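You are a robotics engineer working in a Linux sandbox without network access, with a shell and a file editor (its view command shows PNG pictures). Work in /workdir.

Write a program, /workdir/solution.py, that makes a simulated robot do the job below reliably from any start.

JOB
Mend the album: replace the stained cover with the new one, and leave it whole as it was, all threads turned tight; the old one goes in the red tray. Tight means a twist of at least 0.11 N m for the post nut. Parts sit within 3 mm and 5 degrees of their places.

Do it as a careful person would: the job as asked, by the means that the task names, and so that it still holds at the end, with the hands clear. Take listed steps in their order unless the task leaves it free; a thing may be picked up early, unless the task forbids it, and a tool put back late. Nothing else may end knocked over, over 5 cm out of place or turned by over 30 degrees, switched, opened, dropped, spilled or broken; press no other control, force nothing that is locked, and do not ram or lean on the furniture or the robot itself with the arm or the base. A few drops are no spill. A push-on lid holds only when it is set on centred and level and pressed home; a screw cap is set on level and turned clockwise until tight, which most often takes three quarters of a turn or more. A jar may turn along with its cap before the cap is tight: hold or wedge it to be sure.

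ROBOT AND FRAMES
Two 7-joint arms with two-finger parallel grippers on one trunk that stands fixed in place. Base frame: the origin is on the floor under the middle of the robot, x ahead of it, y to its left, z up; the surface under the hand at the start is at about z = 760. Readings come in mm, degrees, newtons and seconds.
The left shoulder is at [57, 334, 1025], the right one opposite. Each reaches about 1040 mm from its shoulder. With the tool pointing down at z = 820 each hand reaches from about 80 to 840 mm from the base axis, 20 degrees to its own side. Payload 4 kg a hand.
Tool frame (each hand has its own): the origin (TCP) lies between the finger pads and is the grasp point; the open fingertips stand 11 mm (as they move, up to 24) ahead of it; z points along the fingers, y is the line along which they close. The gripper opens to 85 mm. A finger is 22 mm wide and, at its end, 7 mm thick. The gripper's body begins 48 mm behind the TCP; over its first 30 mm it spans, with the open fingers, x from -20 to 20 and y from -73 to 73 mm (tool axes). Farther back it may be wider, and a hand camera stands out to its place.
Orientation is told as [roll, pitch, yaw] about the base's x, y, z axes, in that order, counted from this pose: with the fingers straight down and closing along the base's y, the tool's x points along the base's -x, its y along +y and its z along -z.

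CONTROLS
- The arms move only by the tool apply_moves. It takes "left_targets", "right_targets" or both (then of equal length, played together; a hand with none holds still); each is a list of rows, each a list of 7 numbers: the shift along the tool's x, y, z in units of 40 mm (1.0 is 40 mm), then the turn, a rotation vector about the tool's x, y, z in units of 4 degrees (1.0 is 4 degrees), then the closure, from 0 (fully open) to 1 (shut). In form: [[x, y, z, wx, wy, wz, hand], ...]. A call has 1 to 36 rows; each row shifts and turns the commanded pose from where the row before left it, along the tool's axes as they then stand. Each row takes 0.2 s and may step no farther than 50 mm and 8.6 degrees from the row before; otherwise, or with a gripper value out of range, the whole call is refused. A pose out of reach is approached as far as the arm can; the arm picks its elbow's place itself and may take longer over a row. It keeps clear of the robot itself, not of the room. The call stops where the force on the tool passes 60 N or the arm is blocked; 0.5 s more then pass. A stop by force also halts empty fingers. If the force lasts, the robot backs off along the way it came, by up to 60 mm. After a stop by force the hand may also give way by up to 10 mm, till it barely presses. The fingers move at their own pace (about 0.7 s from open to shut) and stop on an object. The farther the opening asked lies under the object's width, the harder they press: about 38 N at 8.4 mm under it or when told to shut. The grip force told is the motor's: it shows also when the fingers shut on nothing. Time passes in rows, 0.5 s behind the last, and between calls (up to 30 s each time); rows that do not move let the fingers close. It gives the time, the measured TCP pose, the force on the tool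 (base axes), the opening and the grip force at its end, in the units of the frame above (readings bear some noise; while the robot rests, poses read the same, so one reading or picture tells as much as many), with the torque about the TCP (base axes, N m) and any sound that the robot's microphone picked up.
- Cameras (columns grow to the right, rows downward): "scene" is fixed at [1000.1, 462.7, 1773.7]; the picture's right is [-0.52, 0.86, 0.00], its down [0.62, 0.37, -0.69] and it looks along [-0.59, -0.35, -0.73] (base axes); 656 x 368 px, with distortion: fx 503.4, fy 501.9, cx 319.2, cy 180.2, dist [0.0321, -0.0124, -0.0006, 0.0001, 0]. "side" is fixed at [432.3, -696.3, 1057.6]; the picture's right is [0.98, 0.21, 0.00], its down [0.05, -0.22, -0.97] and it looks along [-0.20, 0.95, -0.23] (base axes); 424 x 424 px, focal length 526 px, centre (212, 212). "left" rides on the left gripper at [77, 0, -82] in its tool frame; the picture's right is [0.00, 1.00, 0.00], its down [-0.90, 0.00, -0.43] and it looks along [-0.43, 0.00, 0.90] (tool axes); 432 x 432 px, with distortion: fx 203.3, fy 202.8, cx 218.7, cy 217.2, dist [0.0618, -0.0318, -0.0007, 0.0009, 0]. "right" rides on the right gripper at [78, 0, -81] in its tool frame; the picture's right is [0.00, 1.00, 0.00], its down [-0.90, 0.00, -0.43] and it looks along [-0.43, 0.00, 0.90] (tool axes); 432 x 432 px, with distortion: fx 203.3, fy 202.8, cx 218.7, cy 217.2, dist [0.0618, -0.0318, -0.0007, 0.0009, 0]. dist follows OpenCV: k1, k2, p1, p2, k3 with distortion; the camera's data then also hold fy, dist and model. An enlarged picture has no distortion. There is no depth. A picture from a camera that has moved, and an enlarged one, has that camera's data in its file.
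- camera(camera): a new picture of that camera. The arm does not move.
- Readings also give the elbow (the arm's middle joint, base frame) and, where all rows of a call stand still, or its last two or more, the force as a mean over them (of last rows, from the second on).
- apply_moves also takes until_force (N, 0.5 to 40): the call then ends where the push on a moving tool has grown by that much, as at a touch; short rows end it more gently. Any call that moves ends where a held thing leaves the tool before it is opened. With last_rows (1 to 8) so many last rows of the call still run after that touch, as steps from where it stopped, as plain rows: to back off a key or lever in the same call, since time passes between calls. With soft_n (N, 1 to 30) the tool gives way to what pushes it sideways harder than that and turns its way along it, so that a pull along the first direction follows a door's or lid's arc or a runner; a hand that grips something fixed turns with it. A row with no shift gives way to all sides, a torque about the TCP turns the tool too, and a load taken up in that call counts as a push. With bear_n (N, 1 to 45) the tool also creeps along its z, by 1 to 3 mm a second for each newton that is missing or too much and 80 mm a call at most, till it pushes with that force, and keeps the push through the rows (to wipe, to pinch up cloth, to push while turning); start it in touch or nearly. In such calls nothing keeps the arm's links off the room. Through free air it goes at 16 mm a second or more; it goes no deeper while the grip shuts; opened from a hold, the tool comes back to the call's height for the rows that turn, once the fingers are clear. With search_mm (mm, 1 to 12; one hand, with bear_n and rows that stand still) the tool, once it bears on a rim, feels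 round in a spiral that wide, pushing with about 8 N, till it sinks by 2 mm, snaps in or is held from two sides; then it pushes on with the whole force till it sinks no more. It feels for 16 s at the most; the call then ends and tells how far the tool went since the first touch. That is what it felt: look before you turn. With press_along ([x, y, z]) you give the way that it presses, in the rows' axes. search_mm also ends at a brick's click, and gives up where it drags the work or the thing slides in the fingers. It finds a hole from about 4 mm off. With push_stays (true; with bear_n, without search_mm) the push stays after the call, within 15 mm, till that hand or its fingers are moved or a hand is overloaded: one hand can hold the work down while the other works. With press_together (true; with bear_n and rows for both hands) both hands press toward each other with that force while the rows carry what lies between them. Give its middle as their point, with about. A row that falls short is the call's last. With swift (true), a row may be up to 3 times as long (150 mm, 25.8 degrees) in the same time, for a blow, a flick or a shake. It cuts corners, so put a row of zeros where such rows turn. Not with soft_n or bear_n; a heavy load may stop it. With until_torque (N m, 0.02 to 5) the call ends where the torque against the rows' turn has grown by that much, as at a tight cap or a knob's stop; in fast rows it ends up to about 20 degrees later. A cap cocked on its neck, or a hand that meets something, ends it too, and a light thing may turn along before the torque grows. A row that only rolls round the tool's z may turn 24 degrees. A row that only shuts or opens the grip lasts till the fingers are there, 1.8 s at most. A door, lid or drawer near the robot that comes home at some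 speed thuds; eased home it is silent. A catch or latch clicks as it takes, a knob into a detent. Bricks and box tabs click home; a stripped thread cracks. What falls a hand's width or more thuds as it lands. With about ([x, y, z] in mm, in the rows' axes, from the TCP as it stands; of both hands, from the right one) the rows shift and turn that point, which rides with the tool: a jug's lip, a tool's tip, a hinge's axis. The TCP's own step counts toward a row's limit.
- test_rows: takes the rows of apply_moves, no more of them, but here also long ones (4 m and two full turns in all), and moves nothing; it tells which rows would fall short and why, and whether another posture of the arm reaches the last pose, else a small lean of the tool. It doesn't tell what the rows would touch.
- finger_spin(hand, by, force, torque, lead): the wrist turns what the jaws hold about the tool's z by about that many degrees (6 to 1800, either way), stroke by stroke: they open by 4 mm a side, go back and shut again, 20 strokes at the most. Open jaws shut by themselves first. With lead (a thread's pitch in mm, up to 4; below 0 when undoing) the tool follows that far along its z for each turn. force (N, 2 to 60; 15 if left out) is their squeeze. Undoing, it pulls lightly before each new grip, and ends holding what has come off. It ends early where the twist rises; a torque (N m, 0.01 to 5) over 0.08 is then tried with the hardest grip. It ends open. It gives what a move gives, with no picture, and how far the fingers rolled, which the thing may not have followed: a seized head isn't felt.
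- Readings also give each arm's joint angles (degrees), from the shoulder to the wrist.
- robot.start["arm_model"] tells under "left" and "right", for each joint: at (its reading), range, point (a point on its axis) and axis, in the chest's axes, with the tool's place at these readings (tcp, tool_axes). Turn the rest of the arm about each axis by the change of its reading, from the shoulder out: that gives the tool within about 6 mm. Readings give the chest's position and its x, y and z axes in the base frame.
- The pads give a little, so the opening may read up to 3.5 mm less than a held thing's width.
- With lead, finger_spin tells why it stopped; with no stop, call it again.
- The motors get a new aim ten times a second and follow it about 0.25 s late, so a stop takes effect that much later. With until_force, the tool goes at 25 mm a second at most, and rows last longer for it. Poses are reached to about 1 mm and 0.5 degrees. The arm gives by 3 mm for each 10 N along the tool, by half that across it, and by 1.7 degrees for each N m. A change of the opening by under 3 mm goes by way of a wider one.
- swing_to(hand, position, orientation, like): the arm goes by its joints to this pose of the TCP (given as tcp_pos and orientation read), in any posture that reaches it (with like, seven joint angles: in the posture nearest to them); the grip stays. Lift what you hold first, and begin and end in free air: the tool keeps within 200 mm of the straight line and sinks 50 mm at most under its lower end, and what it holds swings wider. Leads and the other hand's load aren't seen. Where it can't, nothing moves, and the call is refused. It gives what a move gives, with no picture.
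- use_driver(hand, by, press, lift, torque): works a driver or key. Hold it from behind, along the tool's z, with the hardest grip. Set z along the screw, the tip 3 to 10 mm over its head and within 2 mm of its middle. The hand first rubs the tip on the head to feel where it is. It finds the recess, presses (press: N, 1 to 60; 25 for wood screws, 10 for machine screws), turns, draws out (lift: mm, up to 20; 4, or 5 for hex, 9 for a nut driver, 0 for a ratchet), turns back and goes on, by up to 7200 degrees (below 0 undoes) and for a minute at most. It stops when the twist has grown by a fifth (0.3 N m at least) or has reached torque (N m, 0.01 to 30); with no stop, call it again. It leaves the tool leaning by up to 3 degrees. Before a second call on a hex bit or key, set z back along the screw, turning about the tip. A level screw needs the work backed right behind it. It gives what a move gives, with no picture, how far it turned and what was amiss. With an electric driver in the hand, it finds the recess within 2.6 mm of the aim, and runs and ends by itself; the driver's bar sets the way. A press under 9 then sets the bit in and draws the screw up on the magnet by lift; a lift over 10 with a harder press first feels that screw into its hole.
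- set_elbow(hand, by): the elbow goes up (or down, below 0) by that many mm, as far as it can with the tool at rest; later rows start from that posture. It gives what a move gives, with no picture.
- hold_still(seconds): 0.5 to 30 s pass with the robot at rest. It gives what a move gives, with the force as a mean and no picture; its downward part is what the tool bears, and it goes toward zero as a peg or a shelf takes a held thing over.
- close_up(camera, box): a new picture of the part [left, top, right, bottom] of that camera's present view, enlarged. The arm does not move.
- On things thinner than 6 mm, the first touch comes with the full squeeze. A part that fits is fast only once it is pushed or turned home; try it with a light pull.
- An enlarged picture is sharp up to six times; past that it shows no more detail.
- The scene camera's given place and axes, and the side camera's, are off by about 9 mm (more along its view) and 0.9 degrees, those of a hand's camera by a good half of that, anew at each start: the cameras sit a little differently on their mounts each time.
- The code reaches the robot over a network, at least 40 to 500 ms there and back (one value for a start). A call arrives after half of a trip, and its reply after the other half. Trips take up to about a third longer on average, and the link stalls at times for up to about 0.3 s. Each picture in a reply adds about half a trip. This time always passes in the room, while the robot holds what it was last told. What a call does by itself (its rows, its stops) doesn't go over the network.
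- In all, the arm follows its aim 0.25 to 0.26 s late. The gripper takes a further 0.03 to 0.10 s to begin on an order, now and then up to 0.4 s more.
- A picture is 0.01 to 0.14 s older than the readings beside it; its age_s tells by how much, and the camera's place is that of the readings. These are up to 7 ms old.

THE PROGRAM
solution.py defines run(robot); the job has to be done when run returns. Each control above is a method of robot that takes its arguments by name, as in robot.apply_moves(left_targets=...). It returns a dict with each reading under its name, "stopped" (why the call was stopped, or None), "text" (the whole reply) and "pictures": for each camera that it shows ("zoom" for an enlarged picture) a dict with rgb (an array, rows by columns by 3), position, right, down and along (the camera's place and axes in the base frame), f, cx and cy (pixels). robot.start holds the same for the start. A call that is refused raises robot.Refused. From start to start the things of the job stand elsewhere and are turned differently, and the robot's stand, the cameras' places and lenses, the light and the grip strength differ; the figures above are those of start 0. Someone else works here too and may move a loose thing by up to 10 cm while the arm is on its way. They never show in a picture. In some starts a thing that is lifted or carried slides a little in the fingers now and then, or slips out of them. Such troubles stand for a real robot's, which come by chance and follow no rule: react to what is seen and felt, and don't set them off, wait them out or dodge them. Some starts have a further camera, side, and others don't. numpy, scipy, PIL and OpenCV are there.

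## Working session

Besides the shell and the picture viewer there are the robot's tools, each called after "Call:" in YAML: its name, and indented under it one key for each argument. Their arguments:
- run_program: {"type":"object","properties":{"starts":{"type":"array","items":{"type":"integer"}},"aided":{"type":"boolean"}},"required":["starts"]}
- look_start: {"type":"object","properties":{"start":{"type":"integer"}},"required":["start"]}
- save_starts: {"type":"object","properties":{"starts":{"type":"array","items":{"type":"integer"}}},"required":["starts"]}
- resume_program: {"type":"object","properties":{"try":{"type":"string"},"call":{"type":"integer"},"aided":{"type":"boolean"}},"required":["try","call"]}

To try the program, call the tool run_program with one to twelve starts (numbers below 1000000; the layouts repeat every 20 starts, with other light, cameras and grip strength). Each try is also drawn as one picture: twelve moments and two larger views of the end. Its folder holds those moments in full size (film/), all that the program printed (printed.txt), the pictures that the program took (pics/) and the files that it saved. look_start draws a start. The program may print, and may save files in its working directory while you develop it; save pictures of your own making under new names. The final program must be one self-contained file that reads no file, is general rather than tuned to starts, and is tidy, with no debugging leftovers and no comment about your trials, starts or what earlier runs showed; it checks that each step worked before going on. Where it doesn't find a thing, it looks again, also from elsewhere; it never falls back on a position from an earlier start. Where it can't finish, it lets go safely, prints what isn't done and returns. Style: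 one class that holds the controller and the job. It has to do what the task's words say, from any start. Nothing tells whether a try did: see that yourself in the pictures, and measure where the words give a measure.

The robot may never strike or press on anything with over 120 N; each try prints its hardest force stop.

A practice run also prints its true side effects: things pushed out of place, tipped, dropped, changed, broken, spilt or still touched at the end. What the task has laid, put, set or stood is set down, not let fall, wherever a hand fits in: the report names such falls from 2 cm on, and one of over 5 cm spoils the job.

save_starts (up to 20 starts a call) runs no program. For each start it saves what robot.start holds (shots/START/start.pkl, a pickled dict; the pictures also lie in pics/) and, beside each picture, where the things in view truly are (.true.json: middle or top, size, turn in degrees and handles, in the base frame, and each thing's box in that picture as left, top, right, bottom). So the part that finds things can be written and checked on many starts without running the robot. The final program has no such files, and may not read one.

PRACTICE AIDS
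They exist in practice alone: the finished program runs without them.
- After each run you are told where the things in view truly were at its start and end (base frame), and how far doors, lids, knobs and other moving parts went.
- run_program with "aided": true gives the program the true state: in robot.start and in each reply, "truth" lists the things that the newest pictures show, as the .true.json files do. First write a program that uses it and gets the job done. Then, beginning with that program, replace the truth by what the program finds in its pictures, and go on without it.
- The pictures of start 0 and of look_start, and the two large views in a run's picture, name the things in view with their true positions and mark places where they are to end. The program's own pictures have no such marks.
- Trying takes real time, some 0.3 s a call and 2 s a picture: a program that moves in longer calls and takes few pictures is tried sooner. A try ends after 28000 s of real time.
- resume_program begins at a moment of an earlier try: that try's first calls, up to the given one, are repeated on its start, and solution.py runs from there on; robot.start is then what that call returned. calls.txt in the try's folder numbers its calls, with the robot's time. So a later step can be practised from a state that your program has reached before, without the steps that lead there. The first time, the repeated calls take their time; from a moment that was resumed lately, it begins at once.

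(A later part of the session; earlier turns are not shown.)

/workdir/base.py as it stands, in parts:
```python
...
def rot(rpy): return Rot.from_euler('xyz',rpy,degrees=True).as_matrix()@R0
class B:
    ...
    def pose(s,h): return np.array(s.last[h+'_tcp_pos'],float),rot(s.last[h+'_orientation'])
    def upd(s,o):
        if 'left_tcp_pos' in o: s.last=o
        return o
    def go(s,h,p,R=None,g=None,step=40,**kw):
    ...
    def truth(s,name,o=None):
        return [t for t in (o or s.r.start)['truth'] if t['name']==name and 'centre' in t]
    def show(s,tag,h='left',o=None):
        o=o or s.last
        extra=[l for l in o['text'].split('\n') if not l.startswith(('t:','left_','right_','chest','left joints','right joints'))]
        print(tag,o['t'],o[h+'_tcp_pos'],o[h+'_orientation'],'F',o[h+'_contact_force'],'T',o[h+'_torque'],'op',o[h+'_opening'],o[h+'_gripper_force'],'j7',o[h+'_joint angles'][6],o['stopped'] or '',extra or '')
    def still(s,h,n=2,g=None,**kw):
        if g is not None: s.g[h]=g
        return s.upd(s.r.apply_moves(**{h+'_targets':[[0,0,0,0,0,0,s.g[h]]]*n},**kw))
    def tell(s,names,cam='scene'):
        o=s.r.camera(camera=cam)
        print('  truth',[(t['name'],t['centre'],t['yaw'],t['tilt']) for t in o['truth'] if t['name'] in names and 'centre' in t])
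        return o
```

View /workdir/t.png

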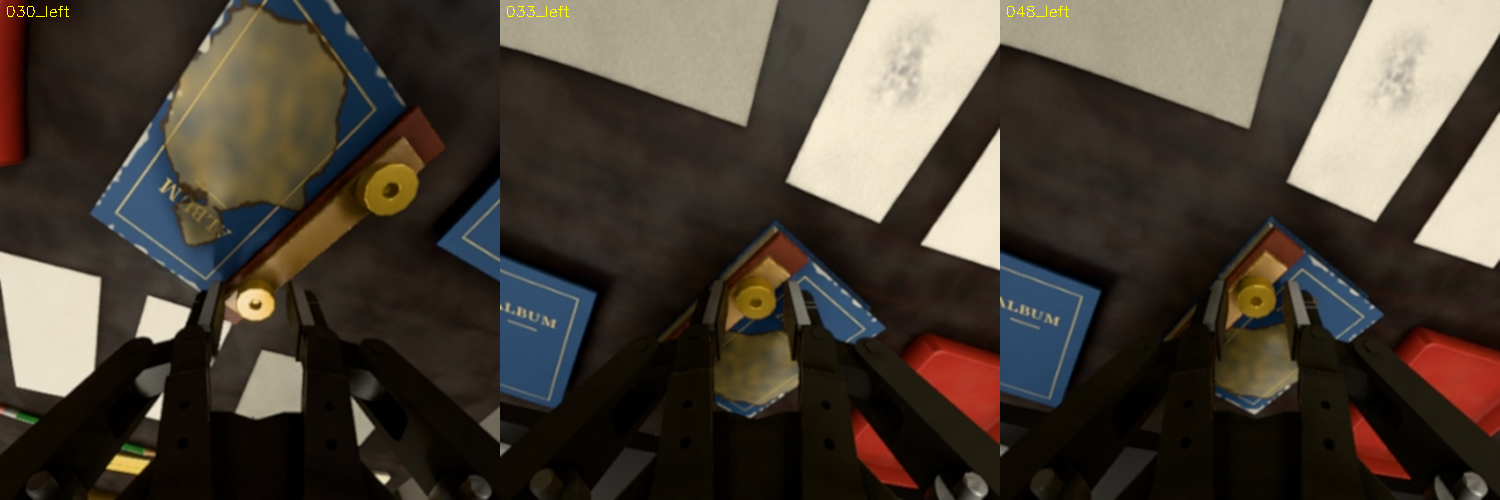

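```bash
cd /workdir; cat >> base.py <<'E'
    def settle(s,h,p,R,n=3,tol=0.25):
        for i in range(n):
            s.go(h,p,R); 
            s.still(h,1)
            if np.linalg.norm(s.pose(h)[0]-p)<tol: break
    def roll(s,h,deg,dz=0,pre=(),post=(),rate=24,**kw):
        n=int(np.ceil(abs(deg)/rate))
        rows=[[0,0,0,0,0,0,g] for g in pre]
        if pre: s.g[h]=pre[-1]
        rows+=[[0,0,dz/n/40,0,0,deg/n/4,s.g[h]]]*n
        rows+=[[0,0,0,0,0,0,g] for g in post]
        if post: s.g[h]=post[-1]
        return s.upd(s.r.apply_moves(**{h+'_targets':rows},**kw))
E
cat base.py > solution.py; cat >> solution.py <<'E'
def run(robot):
    b=B(robot); L='left'
    b.go('right',[450,-300,1050])
    b.go(L,[500,200,860],g=0.6)
    n=np.array(sorted([t['centre'] for t in b.truth('post nut')])[1])
    b.go(L,[n[0],n[1],860],rot([0,0,-50])); b.still(L); b.show('above')
    for k in range(3):
        b.roll(L,-100); b.show('roll'); b.still(L); b.show(' still')
    b.roll(L,300); b.show('roll'); b.still(L); b.show(' still')
    b.settle(L,[n[0],n[1],825],rot([0,0,-50])); b.show('at nut')
    for i in range(13):
        b.still(L,1,g=0.79); b.show('grip')
        b.roll(L,-300,-300/360); b.show(' turned')
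        b.still(L,1,g=0.64); 
        b.roll(L,300); b.show(' back')
        if i%3==2 or i>8: b.tell(['post nut','album'],'left')
E
```

```text
(no output)
```

Call:
run_program:
  starts: [0]
  aided: true

```text
start 0: the program ran to its end; ended at 172 s after 77 calls; force stops 0; side effects: none; picture: runs/004_start0/film.png
truly, at the start (base frame, mm): album middle [430.0, 85.0, 784.0], turned -113.0 degrees; new cover middle [362.0, 274.0, 777.0], turned -99.0 degrees; spine strip middle [447.0, 125.0, 796.0], turned -113.0 degrees; post nut middle [409.0, 141.0, 805.0], turned -113.0 degrees; post nut middle [486.0, 108.0, 805.0], turned -113.0 degrees; stained cover middle [430.0, 85.0, 787.0], turned -113.0 degrees; red tray top [377.0, -120.0, 764.0], turned -90.0 degrees; blank board middle [615.0, -30.0, 761.0], turned 2.0 degrees; red tray middle [377.0, -120.0, 771.0], turned -90.0 degrees; blank board middle [620.0, 70.0, 761.0], turned -3.0 degrees; pencil middle [745.0, 0.0, 764.0], turned 82.0 degrees; cover board middle [615.0, 220.0, 761.0], turned -87.0 degrees; thread roll middle [802.0, -177.0, 783.0], turned -78.0 degrees; eraser middle [730.0, 160.0, 766.0], turned -70.0 degrees; bone folder middle [725.0, 288.0, 763.0], turned -82.0 degrees; ruler middle [795.0, 100.0, 761.0], turned -88.0 degrees
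truly, at the end (base frame, mm): album middle [432.0, 79.0, 784.0], turned -107.0 degrees; new cover middle [362.0, 274.0, 777.0], turned -99.0 degrees; spine strip middle [445.0, 120.0, 796.0], turned -107.0 degrees; post nut middle [405.0, 132.0, 805.0], turned -107.0 degrees; post nut middle [482.0, 79.0, 791.0], turned -46.0 degrees; stained cover middle [432.0, 79.0, 787.0], turned -107.0 degrees; red tray top [377.0, -120.0, 764.0], turned -90.0 degrees; blank board middle [620.0, 70.0, 761.0], turned -3.0 degrees; cover board middle [615.0, 220.0, 761.0], turned -87.0 degrees; blank board middle [615.0, -30.0, 761.0], turned 2.0 degrees; eraser middle [730.0, 160.0, 766.0], turned -70.0 degrees; red tray middle [377.0, -120.0, 771.0], turned -90.0 degrees; pencil middle [745.0, 0.0, 764.0], turned 82.0 degrees; bone folder middle [725.0, 288.0, 763.0], turned -82.0 degrees; ruler middle [795.0, 100.0, 761.0], turned -88.0 degrees; red thread middle [618.0, -551.0, 763.0]
7.3 [485.6, 108.4, 835.2] [0.2, -0.1, -50.1] F [0.8, 0.1, -0.1] T [0.03, 0.01, 0.03] op 17.6 0.0 j7 147.9  
 turned 121.8 [485.8, 107.5, 836.7] [0.4, 0.2, -109.7] F [0.7, -0.1, -0.2] T [0.01, 0.01, -0.02] op 17.6 0.1 j7 -55.7  
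 back 127.5 [486.5, 108.4, 836.6] [0.0, -0.3, -50.0] F [-0.1, -0.2, 0.4] T [0.06, -0.01, 0.02] op 30.3 0.0 j7 148.0  
  truth [('album', [432.0, 79.0, 784.0], -107.0, 0), ('post nut', [405.0, 132.0, 805.0], -107.0, 0), ('post nut', [482.0, 79.0, 791.0], -46.0, 180)]
grip 128.6 [486.6, 108.6, 836.9] [0.0, -0.3, -50.0] F [-0.3, 0.0, -0.3] T [0.01, 0.01, 0.03] op 17.9 0.2 j7 148.0  
 turned 133.1 [487.0, 108.3, 838.2] [0.6, 0.0, -110.0] F [0.7, 0.6, -0.9] T [-0.02, 0.03, 0.0] op 17.9 0.0 j7 -49.8  
 back 138.6 [486.7, 108.4, 837.4] [0.0, -0.6, -50.3] F [0.0, 0.6, -0.5] T [0.03, 0.03, 0.03] op 30.5 0.1 j7 148.9  
  truth [('album', [432.0, 79.0, 784.0], -107.0, 0), ('post nut', [405.0, 132.0, 805.0], -107.0, 0), ('post nut', [482.0, 79.0, 791.0], -46.0, 180)]
grip 139.7 [485.7, 108.9, 837.3] [0.1, 0.0, -50.2] F [-0.4, -0.4, -0.3] T [-0.03, -0.02, 0.01] op 17.5 0.1 j7 148.8  
 turned 144.2 [485.8, 107.8, 839.5] [0.6, 0.1, -109.5] F [-0.9, -0.5, -0.4] T [0.0, 0.0, 0.01] op 17.5 0.1 j7 -53.0  
 back 149.7 [486.6, 107.9, 839.0] [0.2, -0.3, -50.1] F [-0.4, -0.9, -0.1] T [0.01, -0.02, -0.03] op 30.2 0.0 j7 150.3  
  truth [('album', [432.0, 79.0, 784.0], -107.0, 0), ('post nut', [405.0, 132.0, 805.0], -107.0, 0), ('post nut', [482.0, 79.0, 791.0], -46.0, 180)]
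grip 150.7 [486.2, 108.1, 838.9] [0.2, -0.3, -50.1] F [-0.4, 0.1, -0.3] T [0.02, 0.01, 0.0] op 17.6 0.0 j7 150.3  
 turned 155.3 [485.4, 107.8, 840.5] [0.7, 0.2, -109.8] F [0.4, 0.0, -0.7] T [-0.01, 0.05, -0.02] op 17.6 0.1 j7 -50.3  
 back 160.7 [485.9, 108.9, 841.7] [0.0, -0.3, -50.0] F [0.5, 0.9, 0.5] T [0.03, -0.02, 0.01] op 30.5 0.1 j7 149.2  
  truth [('album', [432.0, 79.0, 784.0], -107.0, 0), ('post nut', [405.0, 132.0, 805.0], -107.0, 0), ('post nut', [482.0, 79.0, 791.0], -46.0, 180)]
grip 161.8 [485.7, 108.8, 840.8] [0.1, -0.2, -49.8] F [0.2, 0.1, 0.2] T [-0.02, 0.01, 0.1] op 17.8 0.0 j7 149.0  
 turned 166.5 [485.9, 108.0, 842.2] [0.5, 0.2, -109.8] F [0.2, 0.1, -0.3] T [-0.05, 0.02, 0.04] op 17.8 0.1 j7 -51.4  
 back 172.1 [485.8, 107.9, 841.8] [0.1, -0.3, -49.8] F [0.9, -0.1, 0.8] T [-0.03, -0.01, -0.02] op 30.2 0.1 j7 147.6  
  truth [('album', [432.0, 79.0, 784.0], -107.0, 0), ('post nut', [405.0, 132.0, 805.0], -107.0, 0), ('post nut', [482.0, 79.0, 791.0], -46.0, 180)]
```

```bash
cd /workdir; cut -c1-200 runs/004*/printed.txt
```

```text
above 7.0 [486.2, 107.5, 859.2] [0.1, 0.0, -49.9] F [-0.2, -0.1, -0.5] T [-0.01, -0.02, 0.02] op 34.4 0.0 j7 161.9  
roll 8.8 [486.7, 106.5, 859.2] [-0.2, -0.1, 50.1] F [0.6, -0.8, -0.1] T [-0.02, 0.0, 0.0] op 34.4 0.0 j7 107.5  
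 still 9.7 [486.7, 107.0, 859.1] [-0.2, -0.2, 49.7] F [0.7, 0.1, -0.1] T [-0.03, -0.01, 0.02] op 34.4 0.1 j7 107.7  
roll 11.6 [486.3, 106.7, 859.4] [-0.1, 0.1, 150.1] F [-0.1, -0.8, -0.2] T [-0.03, 0.01, 0.01] op 34.4 0.1 j7 50.4  
 still 12.6 [486.2, 106.8, 859.3] [0.0, 0.0, 149.9] F [1.3, -0.3, 0.1] T [0.02, 0.0, -0.01] op 34.4 0.0 j7 50.5  
roll 14.8 [487.0, 107.4, 859.0] [0.3, 0.1, -110.0] F [-0.2, 0.3, 0.7] T [-0.01, 0.0, -0.01] op 34.4 0.1 j7 -42.4  
 still 15.8 [486.8, 107.4, 859.2] [0.3, 0.0, -110.2] F [0.5, -0.3, 0.7] T [0.02, -0.03, 0.02] op 34.4 0.1 j7 -42.2  
roll 20.5 [486.6, 107.1, 860.0] [-0.2, -0.3, -50.0] F [0.5, -0.4, 0.3] T [0.05, -0.02, -0.01] op 34.4 0.1 j7 149.3  
 still 21.6 [486.8, 107.1, 859.9] [-0.1, -0.3, -50.4] F [0.7, 0.0, -0.2] T [-0.01, -0.03, 0.0] op 34.4 0.0 j7 149.7  
at nut 26.3 [485.3, 108.4, 824.5] [0.4, -0.4, -49.9] F [0.6, -1.0, 0.0] T [0.01, -0.02, 0.03] op 34.4 0.0 j7 147.3  
grip 27.3 [485.2, 108.3, 824.5] [0.3, -0.4, -49.9] F [-0.7, -0.1, 0.5] T [-0.01, 0.04, 0.01] op 21.5 13.0 j7 147.4  
 turned 32.5 [485.9, 107.9, 825.4] [0.2, -0.1, -110.0] F [0.4, -0.1, -0.5] T [-0.03, 0.0, 0.01] op 20.8 11.4 j7 -50.4  
 back 38.9 [486.3, 108.4, 825.9] [0.0, -0.2, -49.9] F [-0.6, -0.9, -0.6] T [0.04, -0.06, 0.01] op 30.4 0.1 j7 150.4  
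grip 39.9 [486.1, 108.3, 825.9] [0.0, -0.1, -49.9] F [-0.2, -0.2, -0.5] T [-0.04, 0.04, -0.03] op 21.9 13.8 j7 150.4  
 turned 44.4 [486.4, 107.5, 826.7] [0.5, -0.3, -109.9] F [0.2, 0.6, -2.1] T [-0.05, -0.01, 0.03] op 20.9 11.4 j7 -53.4  
 back 50.0 [485.8, 108.9, 827.8] [0.1, -0.2, -50.1] F [-0.2, -0.4, -0.3] T [0.0, 0.0, -0.03] op 30.6 0.2 j7 147.4  
grip 51.0 [485.4, 108.3, 828.0] [0.1, -0.2, -50.1] F [0.1, -1.0, 0.0] T [0.0, 0.05, -0.03] op 22.2 13.6 j7 147.4  
 turned 55.4 [485.7, 107.6, 828.0] [0.3, 0.1, -110.0] F [0.4, -0.5, -2.5] T [-0.04, 0.01, 0.01] op 20.5 11.0 j7 -54.0  
 back 61.1 [486.3, 108.3, 828.9] [0.0, -0.2, -49.9] F [0.8, -0.1, -0.3] T [0.04, -0.02, -0.02] op 30.3 0.0 j7 147.5  
  truth [('album', [431.0, 83.0, 784.0], -111.0, 0), ('post nut', [407.0, 138.0, 805.0], -111.0, 0), ('post nut', [486.0, 108.0, 808.0], 34.0, 0)]
grip 62.1 [485.9, 108.0, 828.9] [0.0, -0.1, -49.9] F [-0.4, -1.8, -0.7] T [-0.04, 0.05, 0.02] op 22.0 13.8 j7 147.5  
 turned 66.6 [486.0, 107.2, 830.0] [0.5, -0.1, -110.0] F [1.7, -0.3, 0.0] T [-0.03, 0.03, 0.04] op 20.9 11.7 j7 -53.9  
 back 72.1 [486.1, 108.4, 829.9] [0.1, -0.5, -50.1] F [-1.0, -1.2, -0.2] T [0.06, 0.01, 0.0] op 30.5 0.1 j7 148.0  
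grip 73.1 [485.6, 108.1, 829.8] [0.0, -0.1, -50.2] F [-1.4, -0.7, -0.1] T [-0.07, 0.03, 0.04] op 22.1 13.8 j7 148.3  
 turned 77.5 [486.1, 107.9, 830.7] [0.5, 0.0, -109.9] F [-0.4, -0.1, -2.1] T [-0.02, 0.07, 0.01] op 20.7 11.1 j7 -51.3  
 back 83.1 [486.3, 108.3, 831.2] [0.2, -0.5, -50.0] F [-1.1, 0.1, -1.1] T [-0.02, -0.07, -0.01] op 30.1 0.0 j7 149.4  
grip 84.1 [486.1, 107.4, 831.1] [0.3, -0.1, -50.0] F [-0.7, -1.4, -0.3] T [-0.02, 0.0, 0.03] op 22.3 13.6 j7 149.5  
 turned 88.6 [485.0, 108.1, 832.1] [0.5, 0.0, -110.1] F [1.0, -0.6, -3.3] T [0.0, -0.01, -0.01] op 20.7 11.3 j7 -53.7  
 back 94.1 [486.3, 108.0, 833.3] [-0.1, -0.7, -50.3] F [-0.1, 0.1, 0.3] T [0.0, 0.03, 0.04] op 30.5 0.1 j7 148.8  
  truth [('album', [432.0, 80.0, 784.0], -108.0, 0), ('post nut', [406.0, 134.0, 805.0], -108.0, 0), ('post nut', [485.0, 107.0, 810.0], 178.0, 0)]
grip 95.2 [485.3, 108.3, 832.2] [0.0, 0.0, -50.2] F [-0.1, 0.2, -0.3] T [-0.04, 0.01, 0.01] op 22.1 13.5 j7 148.8  
 turned 99.7 [485.8, 107.8, 833.1] [0.3, 0.0, -110.0] F [0.8, 0.4, 1.1] T [-0.03, 0.04, 0.0] op 21.1 10.9 j7 -54.1  
 back 105.1 [486.4, 108.9, 834.6] [0.0, -0.3, -50.2] F [-0.4, -0.8, -1.1] T [0.0, 0.0, -0.02] op 30.7 0.0 j7 149.7  
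grip 106.1 [485.4, 108.1, 833.9] [0.0, -0.2, -50.1] F [-1.5, -1.4, 0.8] T [-0.03, 0.01, -0.05] op 22.0 13.8 j7 149.4  
 turned 110.6 [485.9, 107.5, 836.7] [0.3, -0.1, -109.7] F [-0.8, 1.0, 3.5] T [0.03, 0.05, -0.01] op 20.9 11.3 j7 -52.0  
 back 116.4 [485.8, 108.8, 835.3] [0.1, -0.2, -50.2] F [-0.3, -0.5, 0.4] T [-0.05, -0.04, 0.0] op 30.2 0.1 j7 148.0  
grip 117.3 [485.6, 108.4, 835.2] [0.2, -0.1, -50.1] F [0.8, 0.1, -0.1] T [0.03, 0.01, 0.03] op 17.6 0.0 j7 147.9  
 turned 121.8 [485.8, 107.5, 836.7] [0.4, 0.2, -109.7] F [0.7, -0.1, -0.2] T [0.01, 0.01, -0.02] op 17.6 0.1 j7 -55.7  
 back 127.5 [486.5, 108.4, 836.6] [0.0, -0.3, -50.0] F [-0.1, -0.2, 0.4] T [0.06, -0.01, 0.02] op 30.3 0.0 j7 148.0  
  truth [('album', [432.0, 79.0, 784.0], -107.0, 0), ('post nut', [405.0, 132.0, 805.0], -107.0, 0), ('post nut', [482.0, 79.0, 791.0], -46.0, 180)]
grip 128.6 [486.6, 108.6, 836.9] [0.0, -0.3, -50.0] F [-0.3, 0.0, -0.3] T [0.01, 0.01, 0.03] op 17.9 0.2 j7 148.0  
 turned 133.1 [487.0, 108.3, 838.2] [0.6, 0.0, -110.0] F [0.7, 0.6, -0.9] T [-0.02, 0.03, 0.0] op 17.9 0.0 j7 -49.8  
 back 138.6 [486.7, 108.4, 837.4] [0.0, -0.6, -50.3] F [0.0, 0.6, -0.5] T [0.03, 0.03, 0.03] op 30.5 0.1 j7 148.9  
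  truth [('album', [432.0, 79.0, 784.0], -107.0, 0), ('post nut', [405.0, 132.0, 805.0], -107.0, 0), ('post nut', [482.0, 79.0, 791.0], -46.0, 180)]
grip 139.7 [485.7, 108.9, 837.3] [0.1, 0.0, -50.2] F [-0.4, -0.4, -0.3] T [-0.03, -0.02, 0.01] op 17.5 0.1 j7 148.8  
 turned 144.2 [485.8, 107.8, 839.5] [0.6, 0.1, -109.5] F [-0.9, -0.5, -0.4] T [0.0, 0.0, 0.01] op 17.5 0.1 j7 -53.0  
 back 149.7 [486.6, 107.9, 839.0] [0.2, -0.3, -50.1] F [-0.4, -0.9, -0.1] T [0.01, -0.02, -0.03] op 30.2 0.0 j7 150.3  
  truth [('album', [432.0, 79.0, 784.0], -107.0, 0), ('post nut', [405.0, 132.0, 805.0], -107.0, 0), ('post nut', [482.0, 79.0, 791.0], -46.0, 180)]
grip 150.7 [486.2, 108.1, 838.9] [0.2, -0.3, -50.1] F [-0.4, 0.1, -0.3] T [0.02, 0.01, 0.0] op 17.6 0.0 j7 150.3  
 turned 155.3 [485.4, 107.8, 840.5] [0.7, 0.2, -109.8] F [0.4, 0.0, -0.7] T [-0.01, 0.05, -0.02] op 17.6 0.1 j7 -50.3  
 back 160.7 [485.9, 108.9, 841.7] [0.0, -0.3, -50.0] F [0.5, 0.9, 0.5] T [0.03, -0.02, 0.01] op 30.5 0.1 j7 149.2  
  truth [('album', [432.0, 79.0, 784.0], -107.0, 0), ('post nut', [405.0, 132.0, 805.0], -107.0, 0), ('post nut', [482.0, 79.0, 791.0], -46.0, 180)]
grip 161.8 [485.7, 108.8, 840.8] [0.1, -0.2, -49.8] F [0.2, 0.1, 0.2] T [-0.02, 0.01, 0.1] op 17.8 0.0 j7 149.0  
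 turned 166.5 [485.9, 108.0, 842.2] [0.5, 0.2, -109.8] F [0.2, 0.1, -0.3] T [-0.05, 0.02, 0.04] op 17.8 0.1 j7 -51.4  
 back 172.1 [485.8, 107.9, 841.8] [0.1, -0.3, -49.8] F [0.9, -0.1, 0.8] T [-0.03, -0.01, -0.02] op 30.2 0.1 j7 147.6  
  truth [('album', [432.0, 79.0, 784.0], -107.0, 0), ('post nut', [405.0, 132.0, 805.0], -107.0, 0), ('post nut', [482.0, 79.0, 791.0], -46.0, 180)]
```

```bash
cd /workdir; cat base.py > solution.py; cat >> solution.py <<'E'
def run(robot):
    b=B(robot); L='left'
    def rel(tag,rows,**kw):
        o=b.upd(robot.apply_moves(left_targets=[[x/40 for x in r[:3]]+[x/4 for x in r[3:6]]+[0.6] for r in rows],**kw))
        print(tag,o['t'],o['left_tcp_pos'],o['left_orientation'],o['left_joint angles'] if tag.startswith('r') else '')
    Z=[0]*6
    b.go(L,[480,150,880],rot([0,0,0]),g=0.6); b.show('go')
    for i in range(3): rel('still',[Z])
    o=b.upd(robot.hold_still(seconds=1)); b.show('hold')
    for i in range(4): rel('y+.3',[[0,.3,0,0,0,0]])
    for i in range(4): rel('y-.3',[[0,-.3,0,0,0,0]])
    for i in range(3): rel('x+.5',[[-.5,0,0,0,0,0],Z])
    for i in range(3): rel('x-.5',[[.5,0,0,0,0,0],Z])
    for i in range(4):
        rel('down20',[[0,0,20,0,0,0]]); rel('up20',[[0,0,-20,0,0,0]])
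    for i in range(2):
        rel('y20',[[0,20,0,0,0,0]]); rel('y-20',[[0,-20,0,0,0,0]])
    for i in range(3):
        rel('r-',[[0,0,0,0,0,-24]]*5); rel('r+',[[0,0,0,0,0,24]]*5)
E
```

```text
(no output)
```

Call:
run_program:
  starts: [0,1,2]

```text
start 0: the program ran to its end; ended at 40 s after 37 calls; force stops 0; side effects: none; picture: runs/005_start0/film.png
truly, at the start (base frame, mm): album middle [430.0, 85.0, 784.0], turned -113.0 degrees; new cover middle [362.0, 274.0, 777.0], turned -99.0 degrees; spine strip middle [447.0, 125.0, 796.0], turned -113.0 degrees; post nut middle [409.0, 141.0, 805.0], turned -113.0 degrees; post nut middle [486.0, 108.0, 805.0], turned -113.0 degrees; stained cover middle [430.0, 85.0, 787.0], turned -113.0 degrees; red tray top [377.0, -120.0, 764.0], turned -90.0 degrees; blank board middle [615.0, -30.0, 761.0], turned 2.0 degrees; red tray middle [377.0, -120.0, 771.0], turned -90.0 degrees; blank board middle [620.0, 70.0, 761.0], turned -3.0 degrees; pencil middle [745.0, 0.0, 764.0], turned 82.0 degrees; cover board middle [615.0, 220.0, 761.0], turned -87.0 degrees; thread roll middle [802.0, -177.0, 783.0], turned -78.0 degrees; eraser middle [730.0, 160.0, 766.0], turned -70.0 degrees; bone folder middle [725.0, 288.0, 763.0], turned -82.0 degrees; ruler middle [795.0, 100.0, 761.0], turned -88.0 degrees
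truly, at the end (base frame, mm): album middle [430.0, 85.0, 784.0], turned -113.0 degrees; new cover middle [362.0, 274.0, 777.0], turned -99.0 degrees; spine strip middle [447.0, 125.0, 796.0], turned -113.0 degrees; post nut middle [409.0, 141.0, 805.0], turned -113.0 degrees; post nut middle [486.0, 108.0, 805.0], turned -113.0 degrees; stained cover middle [430.0, 85.0, 787.0], turned -113.0 degrees; red tray top [377.0, -120.0, 764.0], turned -90.0 degrees; cover board middle [615.0, 220.0, 761.0], turned -87.0 degrees; blank board middle [620.0, 70.0, 761.0], turned -3.0 degrees; blank board middle [615.0, -30.0, 761.0], turned 2.0 degrees; eraser middle [730.0, 160.0, 766.0], turned -70.0 degrees; red tray middle [377.0, -120.0, 771.0], turned -90.0 degrees; bone folder middle [725.0, 288.0, 763.0], turned -82.0 degrees; pencil middle [745.0, 0.0, 764.0], turned 82.0 degrees; ruler middle [795.0, 100.0, 761.0], turned -88.0 degrees; thread roll middle [802.0, -177.0, 783.0], turned -78.0 degrees
go 2.0 [479.9, 149.5, 880.3] [-0.2, 0.0, 0.2] F [-1.3, -0.7, -0.3] T [-0.02, 0.01, -0.01] op 34.3 0.0 j7 123.3  
still 2.8 [479.8, 149.6, 880.1] [-0.3, 0.0, 0.2] 
still 3.5 [479.8, 149.6, 880.1] [-0.3, 0.0, 0.2] 
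still 4.3 [479.8, 149.5, 880.1] [-0.3, 0.0, 0.2] 
hold 5.9 [479.8, 149.6, 880.1] [-0.3, 0.0, 0.2] F [-0.1, -0.1, -0.5] T [0.0, 0.0, -0.01] op 34.3 0.1 j7 123.2  
y+.3 6.6 [479.8, 149.6, 880.1] [-0.3, 0.0, 0.2] 
y+.3 7.4 [479.8, 149.6, 880.1] [-0.3, 0.0, 0.2] 
y+.3 8.2 [480.1, 151.3, 880.2] [-0.3, 0.0, 0.2] 
y+.3 8.9 [480.1, 151.2, 880.2] [-0.3, 0.0, 0.2] 
y-.3 9.7 [480.1, 151.2, 880.2] [-0.3, 0.0, 0.2] 
y-.3 10.5 [479.2, 150.7, 880.3] [-0.3, 0.0, 0.2] 
y-.3 11.3 [479.3, 150.8, 880.4] [-0.3, 0.0, 0.2] 
y-.3 12.1 [479.9, 149.9, 880.3] [-0.3, 0.0, 0.2] 
x+.5 13.0 [480.7, 150.3, 880.2] [-0.3, 0.0, 0.2] 
x+.5 14.0 [480.6, 150.3, 880.2] [-0.3, 0.0, 0.2] 
x+.5 15.0 [482.0, 150.0, 880.3] [-0.3, 0.0, 0.2] 
x-.5 15.9 [481.0, 149.3, 880.4] [-0.3, 0.0, 0.2] 
x-.5 16.9 [480.6, 150.6, 880.4] [-0.3, 0.0, 0.2] 
x-.5 17.9 [479.7, 149.6, 880.4] [-0.3, 0.0, 0.2] 
down20 18.7 [479.0, 149.3, 860.7] [-0.3, 0.0, 0.2] 
up20 19.6 [479.2, 149.5, 880.3] [0.0, 0.0, 0.1] 
down20 20.4 [478.9, 149.8, 860.3] [0.1, 0.1, 0.1] 
up20 21.1 [478.9, 150.4, 880.4] [0.0, 0.0, 0.1] 
down20 21.9 [479.4, 150.0, 859.7] [0.0, 0.1, 0.1] 
up20 22.7 [479.1, 150.5, 880.2] [0.0, 0.0, 0.1] 
down20 23.4 [479.5, 149.8, 860.0] [0.0, 0.1, 0.1] 
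up20 24.2 [480.1, 150.6, 880.8] [0.0, -0.1, 0.1] 
y20 25.0 [480.1, 169.8, 880.2] [0.0, 0.0, 0.1] 
y-20 25.8 [480.0, 149.1, 880.5] [0.1, 0.0, 0.1] 
y20 26.5 [479.5, 169.3, 880.9] [0.0, 0.0, 0.1] 
y-20 27.3 [480.0, 150.3, 880.6] [0.1, 0.0, 0.2] 
r- 29.3 [480.0, 149.6, 880.0] [-0.2, 0.3, 120.3] [45.8, 32.9, 34.2, 99.9, -22.3, 53.8, 57.1]
r+ 31.4 [480.4, 150.1, 880.3] [0.0, 0.0, 0.0] [-9.6, 42.2, -53.8, 97.3, 38.4, 60.8, 123.1]
r- 33.3 [480.1, 149.8, 880.3] [0.2, 0.2, 120.5] [45.6, 33.1, 34.3, 99.6, -22.6, 54.3, 57.3]
r+ 35.5 [479.9, 150.4, 880.2] [0.0, -0.1, -0.1] [-9.8, 42.2, -54.0, 97.5, 38.6, 60.6, 123.1]
r- 37.4 [480.1, 149.9, 880.4] [0.1, 0.2, 120.5] [45.5, 33.0, 34.1, 99.6, -22.3, 54.3, 57.0]
r+ 39.5 [480.5, 150.6, 880.1] [-0.1, -0.1, 0.2] [-9.8, 42.2, -53.9, 97.5, 38.5, 60.6, 122.9]

start 1: the program ran to its end; ended at 41 s after 37 calls; force stops 0; side effects: none; picture: runs/005_start1/film.png
truly, at the start (base frame, mm): album middle [528.0, 35.0, 784.0], turned -85.0 degrees; new cover middle [447.0, 220.0, 777.0], turned -82.0 degrees; spine strip middle [524.0, 78.0, 796.0], turned -85.0 degrees; post nut middle [482.0, 74.0, 805.0], turned -85.0 degrees; post nut middle [565.0, 82.0, 805.0], turned -85.0 degrees; stained cover middle [528.0, 35.0, 787.0], turned -85.0 degrees; red tray top [477.0, -170.0, 764.0], turned -90.0 degrees; red tray middle [477.0, -170.0, 771.0], turned -90.0 degrees; cover rest middle [447.0, 220.0, 766.0], turned 8.0 degrees; cover board middle [715.0, 170.0, 761.0], turned -87.0 degrees; blank board middle [715.0, -80.0, 761.0], turned 2.0 degrees
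truly, at the end (base frame, mm): album middle [528.0, 35.0, 784.0], turned -85.0 degrees; new cover middle [447.0, 220.0, 777.0], turned -82.0 degrees; spine strip middle [524.0, 78.0, 796.0], turned -85.0 degrees; post nut middle [482.0, 74.0, 805.0], turned -85.0 degrees; post nut middle [565.0, 82.0, 805.0], turned -85.0 degrees; stained cover middle [528.0, 35.0, 787.0], turned -85.0 degrees; red tray top [477.0, -170.0, 764.0], turned -90.0 degrees; cover rest middle [447.0, 220.0, 766.0], turned 8.0 degrees; cover board middle [715.0, 170.0, 761.0], turned -87.0 degrees; blank board middle [720.0, 20.0, 761.0], turned -3.0 degrees; red tray middle [477.0, -170.0, 771.0], turned -90.0 degrees; blank board middle [715.0, -80.0, 761.0], turned 2.0 degrees; eraser middle [830.0, 110.0, 766.0], turned -70.0 degrees; bone folder middle [825.0, 238.0, 763.0], turned -82.0 degrees; pencil middle [845.0, -50.0, 764.0], turned 82.0 degrees; ruler middle [895.0, 50.0, 761.0], turned -88.0 degrees
go 2.0 [480.6, 149.1, 881.4] [0.0, 0.0, 0.1] F [0.6, 0.3, 0.0] T [0.02, 0.0, 0.0] op 34.4 0.1 j7 143.8  
still 2.8 [480.7, 149.3, 882.1] [-0.1, -0.1, 0.1] 
still 3.6 [480.7, 149.3, 882.1] [-0.1, -0.1, 0.1] 
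still 4.5 [480.7, 149.3, 882.0] [-0.1, -0.1, 0.1] 
hold 6.1 [480.7, 149.3, 882.0] [-0.1, -0.1, 0.1] F [0.5, -0.7, 1.4] T [-0.02, -0.01, 0.0] op 34.4 0.0 j7 143.9  
y+.3 6.9 [481.1, 150.3, 880.9] [-0.1, -0.1, 0.1] 
y+.3 7.7 [480.6, 150.8, 880.8] [-0.1, -0.1, 0.1] 
y+.3 8.6 [480.6, 150.7, 880.9] [-0.1, -0.1, 0.1] 
y+.3 9.4 [480.5, 150.7, 879.9] [-0.1, -0.1, 0.1] 
y-.3 10.2 [480.5, 150.8, 880.6] [-0.1, -0.1, 0.1] 
y-.3 11.0 [479.8, 150.0, 879.6] [-0.1, -0.1, 0.1] 
y-.3 11.9 [479.9, 150.0, 879.7] [-0.1, -0.1, 0.1] 
y-.3 12.7 [479.9, 150.0, 879.7] [-0.1, -0.1, 0.1] 
x+.5 13.7 [480.8, 149.3, 879.7] [-0.1, -0.1, 0.1] 
x+.5 14.7 [480.8, 149.4, 879.8] [-0.1, -0.1, 0.1] 
x+.5 15.7 [481.4, 149.3, 880.1] [-0.1, -0.1, 0.1] 
x-.5 16.8 [481.4, 149.4, 879.9] [-0.1, -0.1, 0.1] 
x-.5 17.8 [480.7, 150.3, 879.7] [-0.1, -0.1, 0.1] 
x-.5 18.8 [480.2, 149.2, 880.0] [-0.1, -0.1, 0.1] 
down20 19.6 [479.5, 149.8, 860.3] [-0.1, -0.1, 0.0] 
up20 20.4 [479.7, 149.7, 879.9] [-0.1, -0.1, 0.1] 
down20 21.3 [480.1, 149.5, 859.2] [-0.1, -0.1, 0.1] 
up20 22.1 [480.1, 148.8, 880.3] [-0.1, -0.2, 0.0] 
down20 23.0 [480.3, 148.8, 859.8] [-0.1, 0.0, 0.1] 
up20 23.9 [480.3, 150.1, 881.2] [-0.1, -0.1, 0.1] 
down20 24.8 [480.0, 150.1, 860.9] [0.0, 0.0, 0.0] 
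up20 25.6 [480.2, 149.8, 881.2] [-0.1, -0.1, 0.1] 
y20 26.4 [480.3, 170.7, 880.4] [-0.1, -0.1, 0.0] 
y-20 27.2 [480.9, 151.1, 881.4] [0.0, -0.1, 0.1] 
y20 28.1 [480.0, 170.2, 880.8] [-0.1, -0.1, 0.0] 
y-20 28.9 [480.5, 150.6, 880.8] [0.0, -0.1, 0.1] 
r- 31.0 [479.8, 149.3, 880.0] [-0.1, 0.1, 120.3] [63.1, 45.0, 67.2, 100.3, -45.3, 66.6, 77.7]
r+ 33.0 [479.7, 150.6, 880.9] [0.2, -0.2, -0.4] [9.3, 32.2, -20.7, 98.2, 14.2, 52.1, 144.6]
r- 35.2 [480.6, 149.3, 880.2] [-0.1, 0.0, 120.4] [62.9, 45.1, 67.1, 100.1, -45.2, 66.7, 77.6]
r+ 37.2 [480.3, 150.0, 879.7] [0.1, -0.2, -0.4] [9.2, 32.3, -20.8, 98.2, 14.1, 51.9, 144.6]
r- 39.4 [480.2, 149.5, 879.6] [-0.2, -0.1, 120.2] [63.0, 45.0, 67.1, 100.2, -45.1, 66.4, 77.6]
r+ 41.4 [481.7, 150.2, 880.7] [-0.1, -0.2, -0.1] [9.1, 32.3, -20.7, 98.0, 13.9, 52.0, 144.6]

start 2: the program ran to its end; ended at 39 s after 37 calls; force stops 0; side effects: none; picture: runs/005_start2/film.png
truly, at the start (base frame, mm): album middle [388.0, 83.0, 784.0], turned -55.0 degrees; new cover middle [431.0, 265.0, 777.0], turned -68.0 degrees; spine strip middle [363.0, 118.0, 796.0], turned -55.0 degrees; post nut middle [329.0, 94.0, 805.0], turned -55.0 degrees; post nut middle [398.0, 142.0, 805.0], turned -55.0 degrees; stained cover middle [388.0, 83.0, 787.0], turned -55.0 degrees; red tray top [377.0, -120.0, 764.0], turned -90.0 degrees; red tray middle [377.0, -120.0, 771.0], turned -90.0 degrees; blank board middle [615.0, -30.0, 761.0], turned 2.0 degrees; cover board middle [615.0, 220.0, 761.0], turned -87.0 degrees; blank board middle [620.0, 70.0, 761.0], turned -3.0 degrees; bone folder middle [725.0, 288.0, 763.0], turned -82.0 degrees
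truly, at the end (base frame, mm): album middle [388.0, 83.0, 784.0], turned -55.0 degrees; new cover middle [431.0, 265.0, 777.0], turned -68.0 degrees; spine strip middle [363.0, 118.0, 796.0], turned -55.0 degrees; post nut middle [329.0, 94.0, 805.0], turned -55.0 degrees; post nut middle [398.0, 142.0, 805.0], turned -55.0 degrees; stained cover middle [388.0, 83.0, 787.0], turned -55.0 degrees; red tray top [377.0, -120.0, 764.0], turned -90.0 degrees; cover board middle [615.0, 220.0, 761.0], turned -87.0 degrees; blank board middle [620.0, 70.0, 761.0], turned -3.0 degrees; blank board middle [615.0, -30.0, 761.0], turned 2.0 degrees; eraser middle [730.0, 160.0, 766.0], turned -70.0 degrees; bone folder middle [725.0, 288.0, 763.0], turned -82.0 degrees; red tray middle [377.0, -120.0, 771.0], turned -90.0 degrees; pencil middle [745.0, 0.0, 764.0], turned 82.0 degrees; ruler middle [795.0, 100.0, 761.0], turned -88.0 degrees
go 2.0 [479.9, 150.2, 882.2] [0.1, 0.1, 0.1] F [0.6, -0.1, -0.3] T [-0.01, -0.01, -0.03] op 34.2 0.0 j7 113.7  
still 2.8 [479.9, 149.9, 882.6] [-0.1, -0.1, 0.1] 
still 3.5 [479.9, 149.9, 882.6] [-0.1, -0.1, 0.1] 
still 4.3 [479.9, 149.9, 882.6] [-0.1, -0.1, 0.1] 
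hold 5.9 [479.9, 149.9, 882.6] [-0.1, -0.1, 0.1] F [-1.0, -0.9, -1.0] T [0.03, -0.01, -0.01] op 34.2 0.2 j7 113.6  
y+.3 6.7 [480.0, 149.7, 881.3] [-0.1, -0.1, 0.1] 
y+.3 7.4 [479.9, 151.1, 881.4] [-0.1, -0.1, 0.1] 
y+.3 8.3 [480.3, 151.4, 881.2] [-0.1, -0.1, 0.1] 
y+.3 9.1 [480.4, 151.3, 881.4] [-0.1, -0.1, 0.1] 
y-.3 9.9 [480.9, 150.7, 880.2] [-0.1, -0.1, 0.1] 
y-.3 10.6 [480.2, 151.3, 880.1] [-0.1, -0.1, 0.1] 
y-.3 11.4 [480.2, 151.3, 880.1] [-0.1, -0.1, 0.1] 
y-.3 12.2 [480.1, 151.3, 880.1] [-0.1, -0.1, 0.1] 
x+.5 13.1 [480.9, 150.6, 880.0] [-0.1, -0.1, 0.1] 
x+.5 14.1 [482.5, 150.8, 879.9] [-0.1, -0.1, 0.1] 
x+.5 15.1 [482.5, 150.9, 880.1] [-0.1, -0.1, 0.1] 
x-.5 16.0 [481.0, 150.6, 880.1] [-0.1, -0.1, 0.1] 
x-.5 17.0 [480.9, 150.6, 879.9] [-0.1, -0.1, 0.1] 
x-.5 18.0 [480.4, 149.8, 879.9] [-0.1, -0.1, 0.1] 
down20 18.7 [480.5, 150.7, 860.9] [-0.1, -0.1, 0.1] 
up20 19.5 [480.2, 150.6, 880.0] [-0.1, -0.2, 0.1] 
down20 20.3 [480.5, 150.0, 859.3] [0.0, 0.0, 0.0] 
up20 21.0 [480.4, 150.4, 880.3] [-0.1, -0.2, 0.1] 
down20 21.8 [481.1, 150.5, 860.1] [-0.1, 0.0, 0.1] 
up20 22.6 [480.7, 150.5, 881.5] [-0.1, -0.2, 0.1] 
down20 23.4 [481.6, 151.0, 859.9] [-0.1, -0.1, 0.1] 
up20 24.1 [481.2, 151.1, 881.0] [-0.1, -0.2, 0.1] 
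y20 24.9 [481.5, 170.8, 881.0] [-0.1, -0.1, 0.1] 
y-20 25.6 [479.4, 149.0, 881.0] [0.0, -0.1, 0.1] 
y20 26.4 [479.8, 168.4, 881.1] [-0.1, -0.1, 0.1] 
y-20 27.2 [478.6, 148.8, 880.9] [0.0, -0.1, 0.1] 
r- 29.1 [479.5, 150.0, 880.6] [0.0, 0.0, 120.4] [35.3, 30.7, 18.0, 99.2, -11.5, 51.8, 47.1]
r+ 31.1 [480.9, 150.6, 881.0] [-0.3, -0.3, -0.1] [-15.4, 49.9, -68.3, 97.4, 49.9, 68.2, 113.9]
r- 33.0 [481.3, 149.8, 881.1] [0.0, 0.1, 120.4] [35.2, 30.8, 18.1, 99.0, -11.8, 51.9, 47.4]
r+ 35.1 [481.1, 150.4, 880.9] [-0.3, -0.2, -0.1] [-15.3, 50.0, -68.3, 97.2, 49.8, 68.5, 114.0]
r- 37.0 [480.6, 149.9, 881.5] [-0.1, 0.1, 120.1] [35.2, 30.7, 18.0, 99.1, -11.6, 51.9, 47.5]
r+ 39.0 [481.4, 150.7, 880.9] [-0.1, -0.3, 0.0] [-15.2, 50.0, -68.3, 97.3, 50.1, 68.6, 113.7]
```

```bash
cd /workdir; ls runs; cut -c1-120 runs/*5_start0/printed.txt
```

```text
002_start0
003_start0
004_start0
005_start0
005_start1
005_start2
go 2.0 [479.9, 149.5, 880.3] [-0.2, 0.0, 0.2] F [-1.3, -0.7, -0.3] T [-0.02, 0.01, -0.01] op 34.3 0.0 j7 123.3  
still 2.8 [479.8, 149.6, 880.1] [-0.3, 0.0, 0.2] 
still 3.5 [479.8, 149.6, 880.1] [-0.3, 0.0, 0.2] 
still 4.3 [479.8, 149.5, 880.1] [-0.3, 0.0, 0.2] 
hold 5.9 [479.8, 149.6, 880.1] [-0.3, 0.0, 0.2] F [-0.1, -0.1, -0.5] T [0.0, 0.0, -0.01] op 34.3 0.1 j7 123.2  
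y+.3 6.6 [479.8, 149.6, 880.1] [-0.3, 0.0, 0.2] 
y+.3 7.4 [479.8, 149.6, 880.1] [-0.3, 0.0, 0.2] 
y+.3 8.2 [480.1, 151.3, 880.2] [-0.3, 0.0, 0.2] 
y+.3 8.9 [480.1, 151.2, 880.2] [-0.3, 0.0, 0.2] 
y-.3 9.7 [480.1, 151.2, 880.2] [-0.3, 0.0, 0.2] 
y-.3 10.5 [479.2, 150.7, 880.3] [-0.3, 0.0, 0.2] 
y-.3 11.3 [479.3, 150.8, 880.4] [-0.3, 0.0, 0.2] 
y-.3 12.1 [479.9, 149.9, 880.3] [-0.3, 0.0, 0.2] 
x+.5 13.0 [480.7, 150.3, 880.2] [-0.3, 0.0, 0.2] 
x+.5 14.0 [480.6, 150.3, 880.2] [-0.3, 0.0, 0.2] 
x+.5 15.0 [482.0, 150.0, 880.3] [-0.3, 0.0, 0.2] 
x-.5 15.9 [481.0, 149.3, 880.4] [-0.3, 0.0, 0.2] 
x-.5 16.9 [480.6, 150.6, 880.4] [-0.3, 0.0, 0.2] 
x-.5 17.9 [479.7, 149.6, 880.4] [-0.3, 0.0, 0.2] 
down20 18.7 [479.0, 149.3, 860.7] [-0.3, 0.0, 0.2] 
up20 19.6 [479.2, 149.5, 880.3] [0.0, 0.0, 0.1] 
down20 20.4 [478.9, 149.8, 860.3] [0.1, 0.1, 0.1] 
up20 21.1 [478.9, 150.4, 880.4] [0.0, 0.0, 0.1] 
down20 21.9 [479.4, 150.0, 859.7] [0.0, 0.1, 0.1] 
up20 22.7 [479.1, 150.5, 880.2] [0.0, 0.0, 0.1] 
down20 23.4 [479.5, 149.8, 860.0] [0.0, 0.1, 0.1] 
up20 24.2 [480.1, 150.6, 880.8] [0.0, -0.1, 0.1] 
y20 25.0 [480.1, 169.8, 880.2] [0.0, 0.0, 0.1] 
y-20 25.8 [480.0, 149.1, 880.5] [0.1, 0.0, 0.1] 
y20 26.5 [479.5, 169.3, 880.9] [0.0, 0.0, 0.1] 
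y-20 27.3 [480.0, 150.3, 880.6] [0.1, 0.0, 0.2] 
r- 29.3 [480.0, 149.6, 880.0] [-0.2, 0.3, 120.3] [45.8, 32.9, 34.2, 99.9, -22.3, 53.8, 57.1]
r+ 31.4 [480.4, 150.1, 880.3] [0.0, 0.0, 0.0] [-9.6, 42.2, -53.8, 97.3, 38.4, 60.8, 123.1]
r- 33.3 [480.1, 149.8, 880.3] [0.2, 0.2, 120.5] [45.6, 33.1, 34.3, 99.6, -22.6, 54.3, 57.3]
r+ 35.5 [479.9, 150.4, 880.2] [0.0, -0.1, -0.1] [-9.8, 42.2, -54.0, 97.5, 38.6, 60.6, 123.1]
r- 37.4 [480.1, 149.9, 880.4] [0.1, 0.2, 120.5] [45.5, 33.0, 34.1, 99.6, -22.3, 54.3, 57.0]
r+ 39.5 [480.5, 150.6, 880.1] [-0.1, -0.1, 0.2] [-9.8, 42.2, -53.9, 97.5, 38.5, 60.6, 122.9]
```

```bash
cd /workdir; grep -n "105\.[0-9] s" runs/004_start0/calls.txt; cat base.py > solution.py; cat >> solution.py <<'E'
def run(robot):
    b=B(robot); L='left'
    def zoom():
        o=robot.close_up(camera='side',box=[320,225,390,295])
        print('  truth',[(t['name'],t['centre'],t['yaw'],t['tilt']) for t in o['truth'] if t['name']=='post nut' and t['centre'][0]>440])
    b.still(L,1,g=0.79); b.still(L,4); b.show('grip'); zoom()
    for i in range(7):
        b.roll(L,-45,-45/360,post=[.79]*4); b.show('turn'); zoom()
    for i in range(3):
        b.upd(robot.apply_moves(left_targets=[[0,0,-1.5/40,0,0,0,.79]]+[[0,0,0,0,0,0,.79]]*5)); b.show('lift'); zoom()
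    b.upd(robot.apply_moves(left_targets=[[0,0,-15/40,0,0,0,.79]]+[[0,0,0,0,0,0,.79]]*5)); b.show('lift'); zoom()
    robot.close_up(camera='left',box=[170,210,270,310])
    robot.close_up(camera='side',box=[320,225,390,295])
E
```

```text
48:48 105.1 s apply_moves
```

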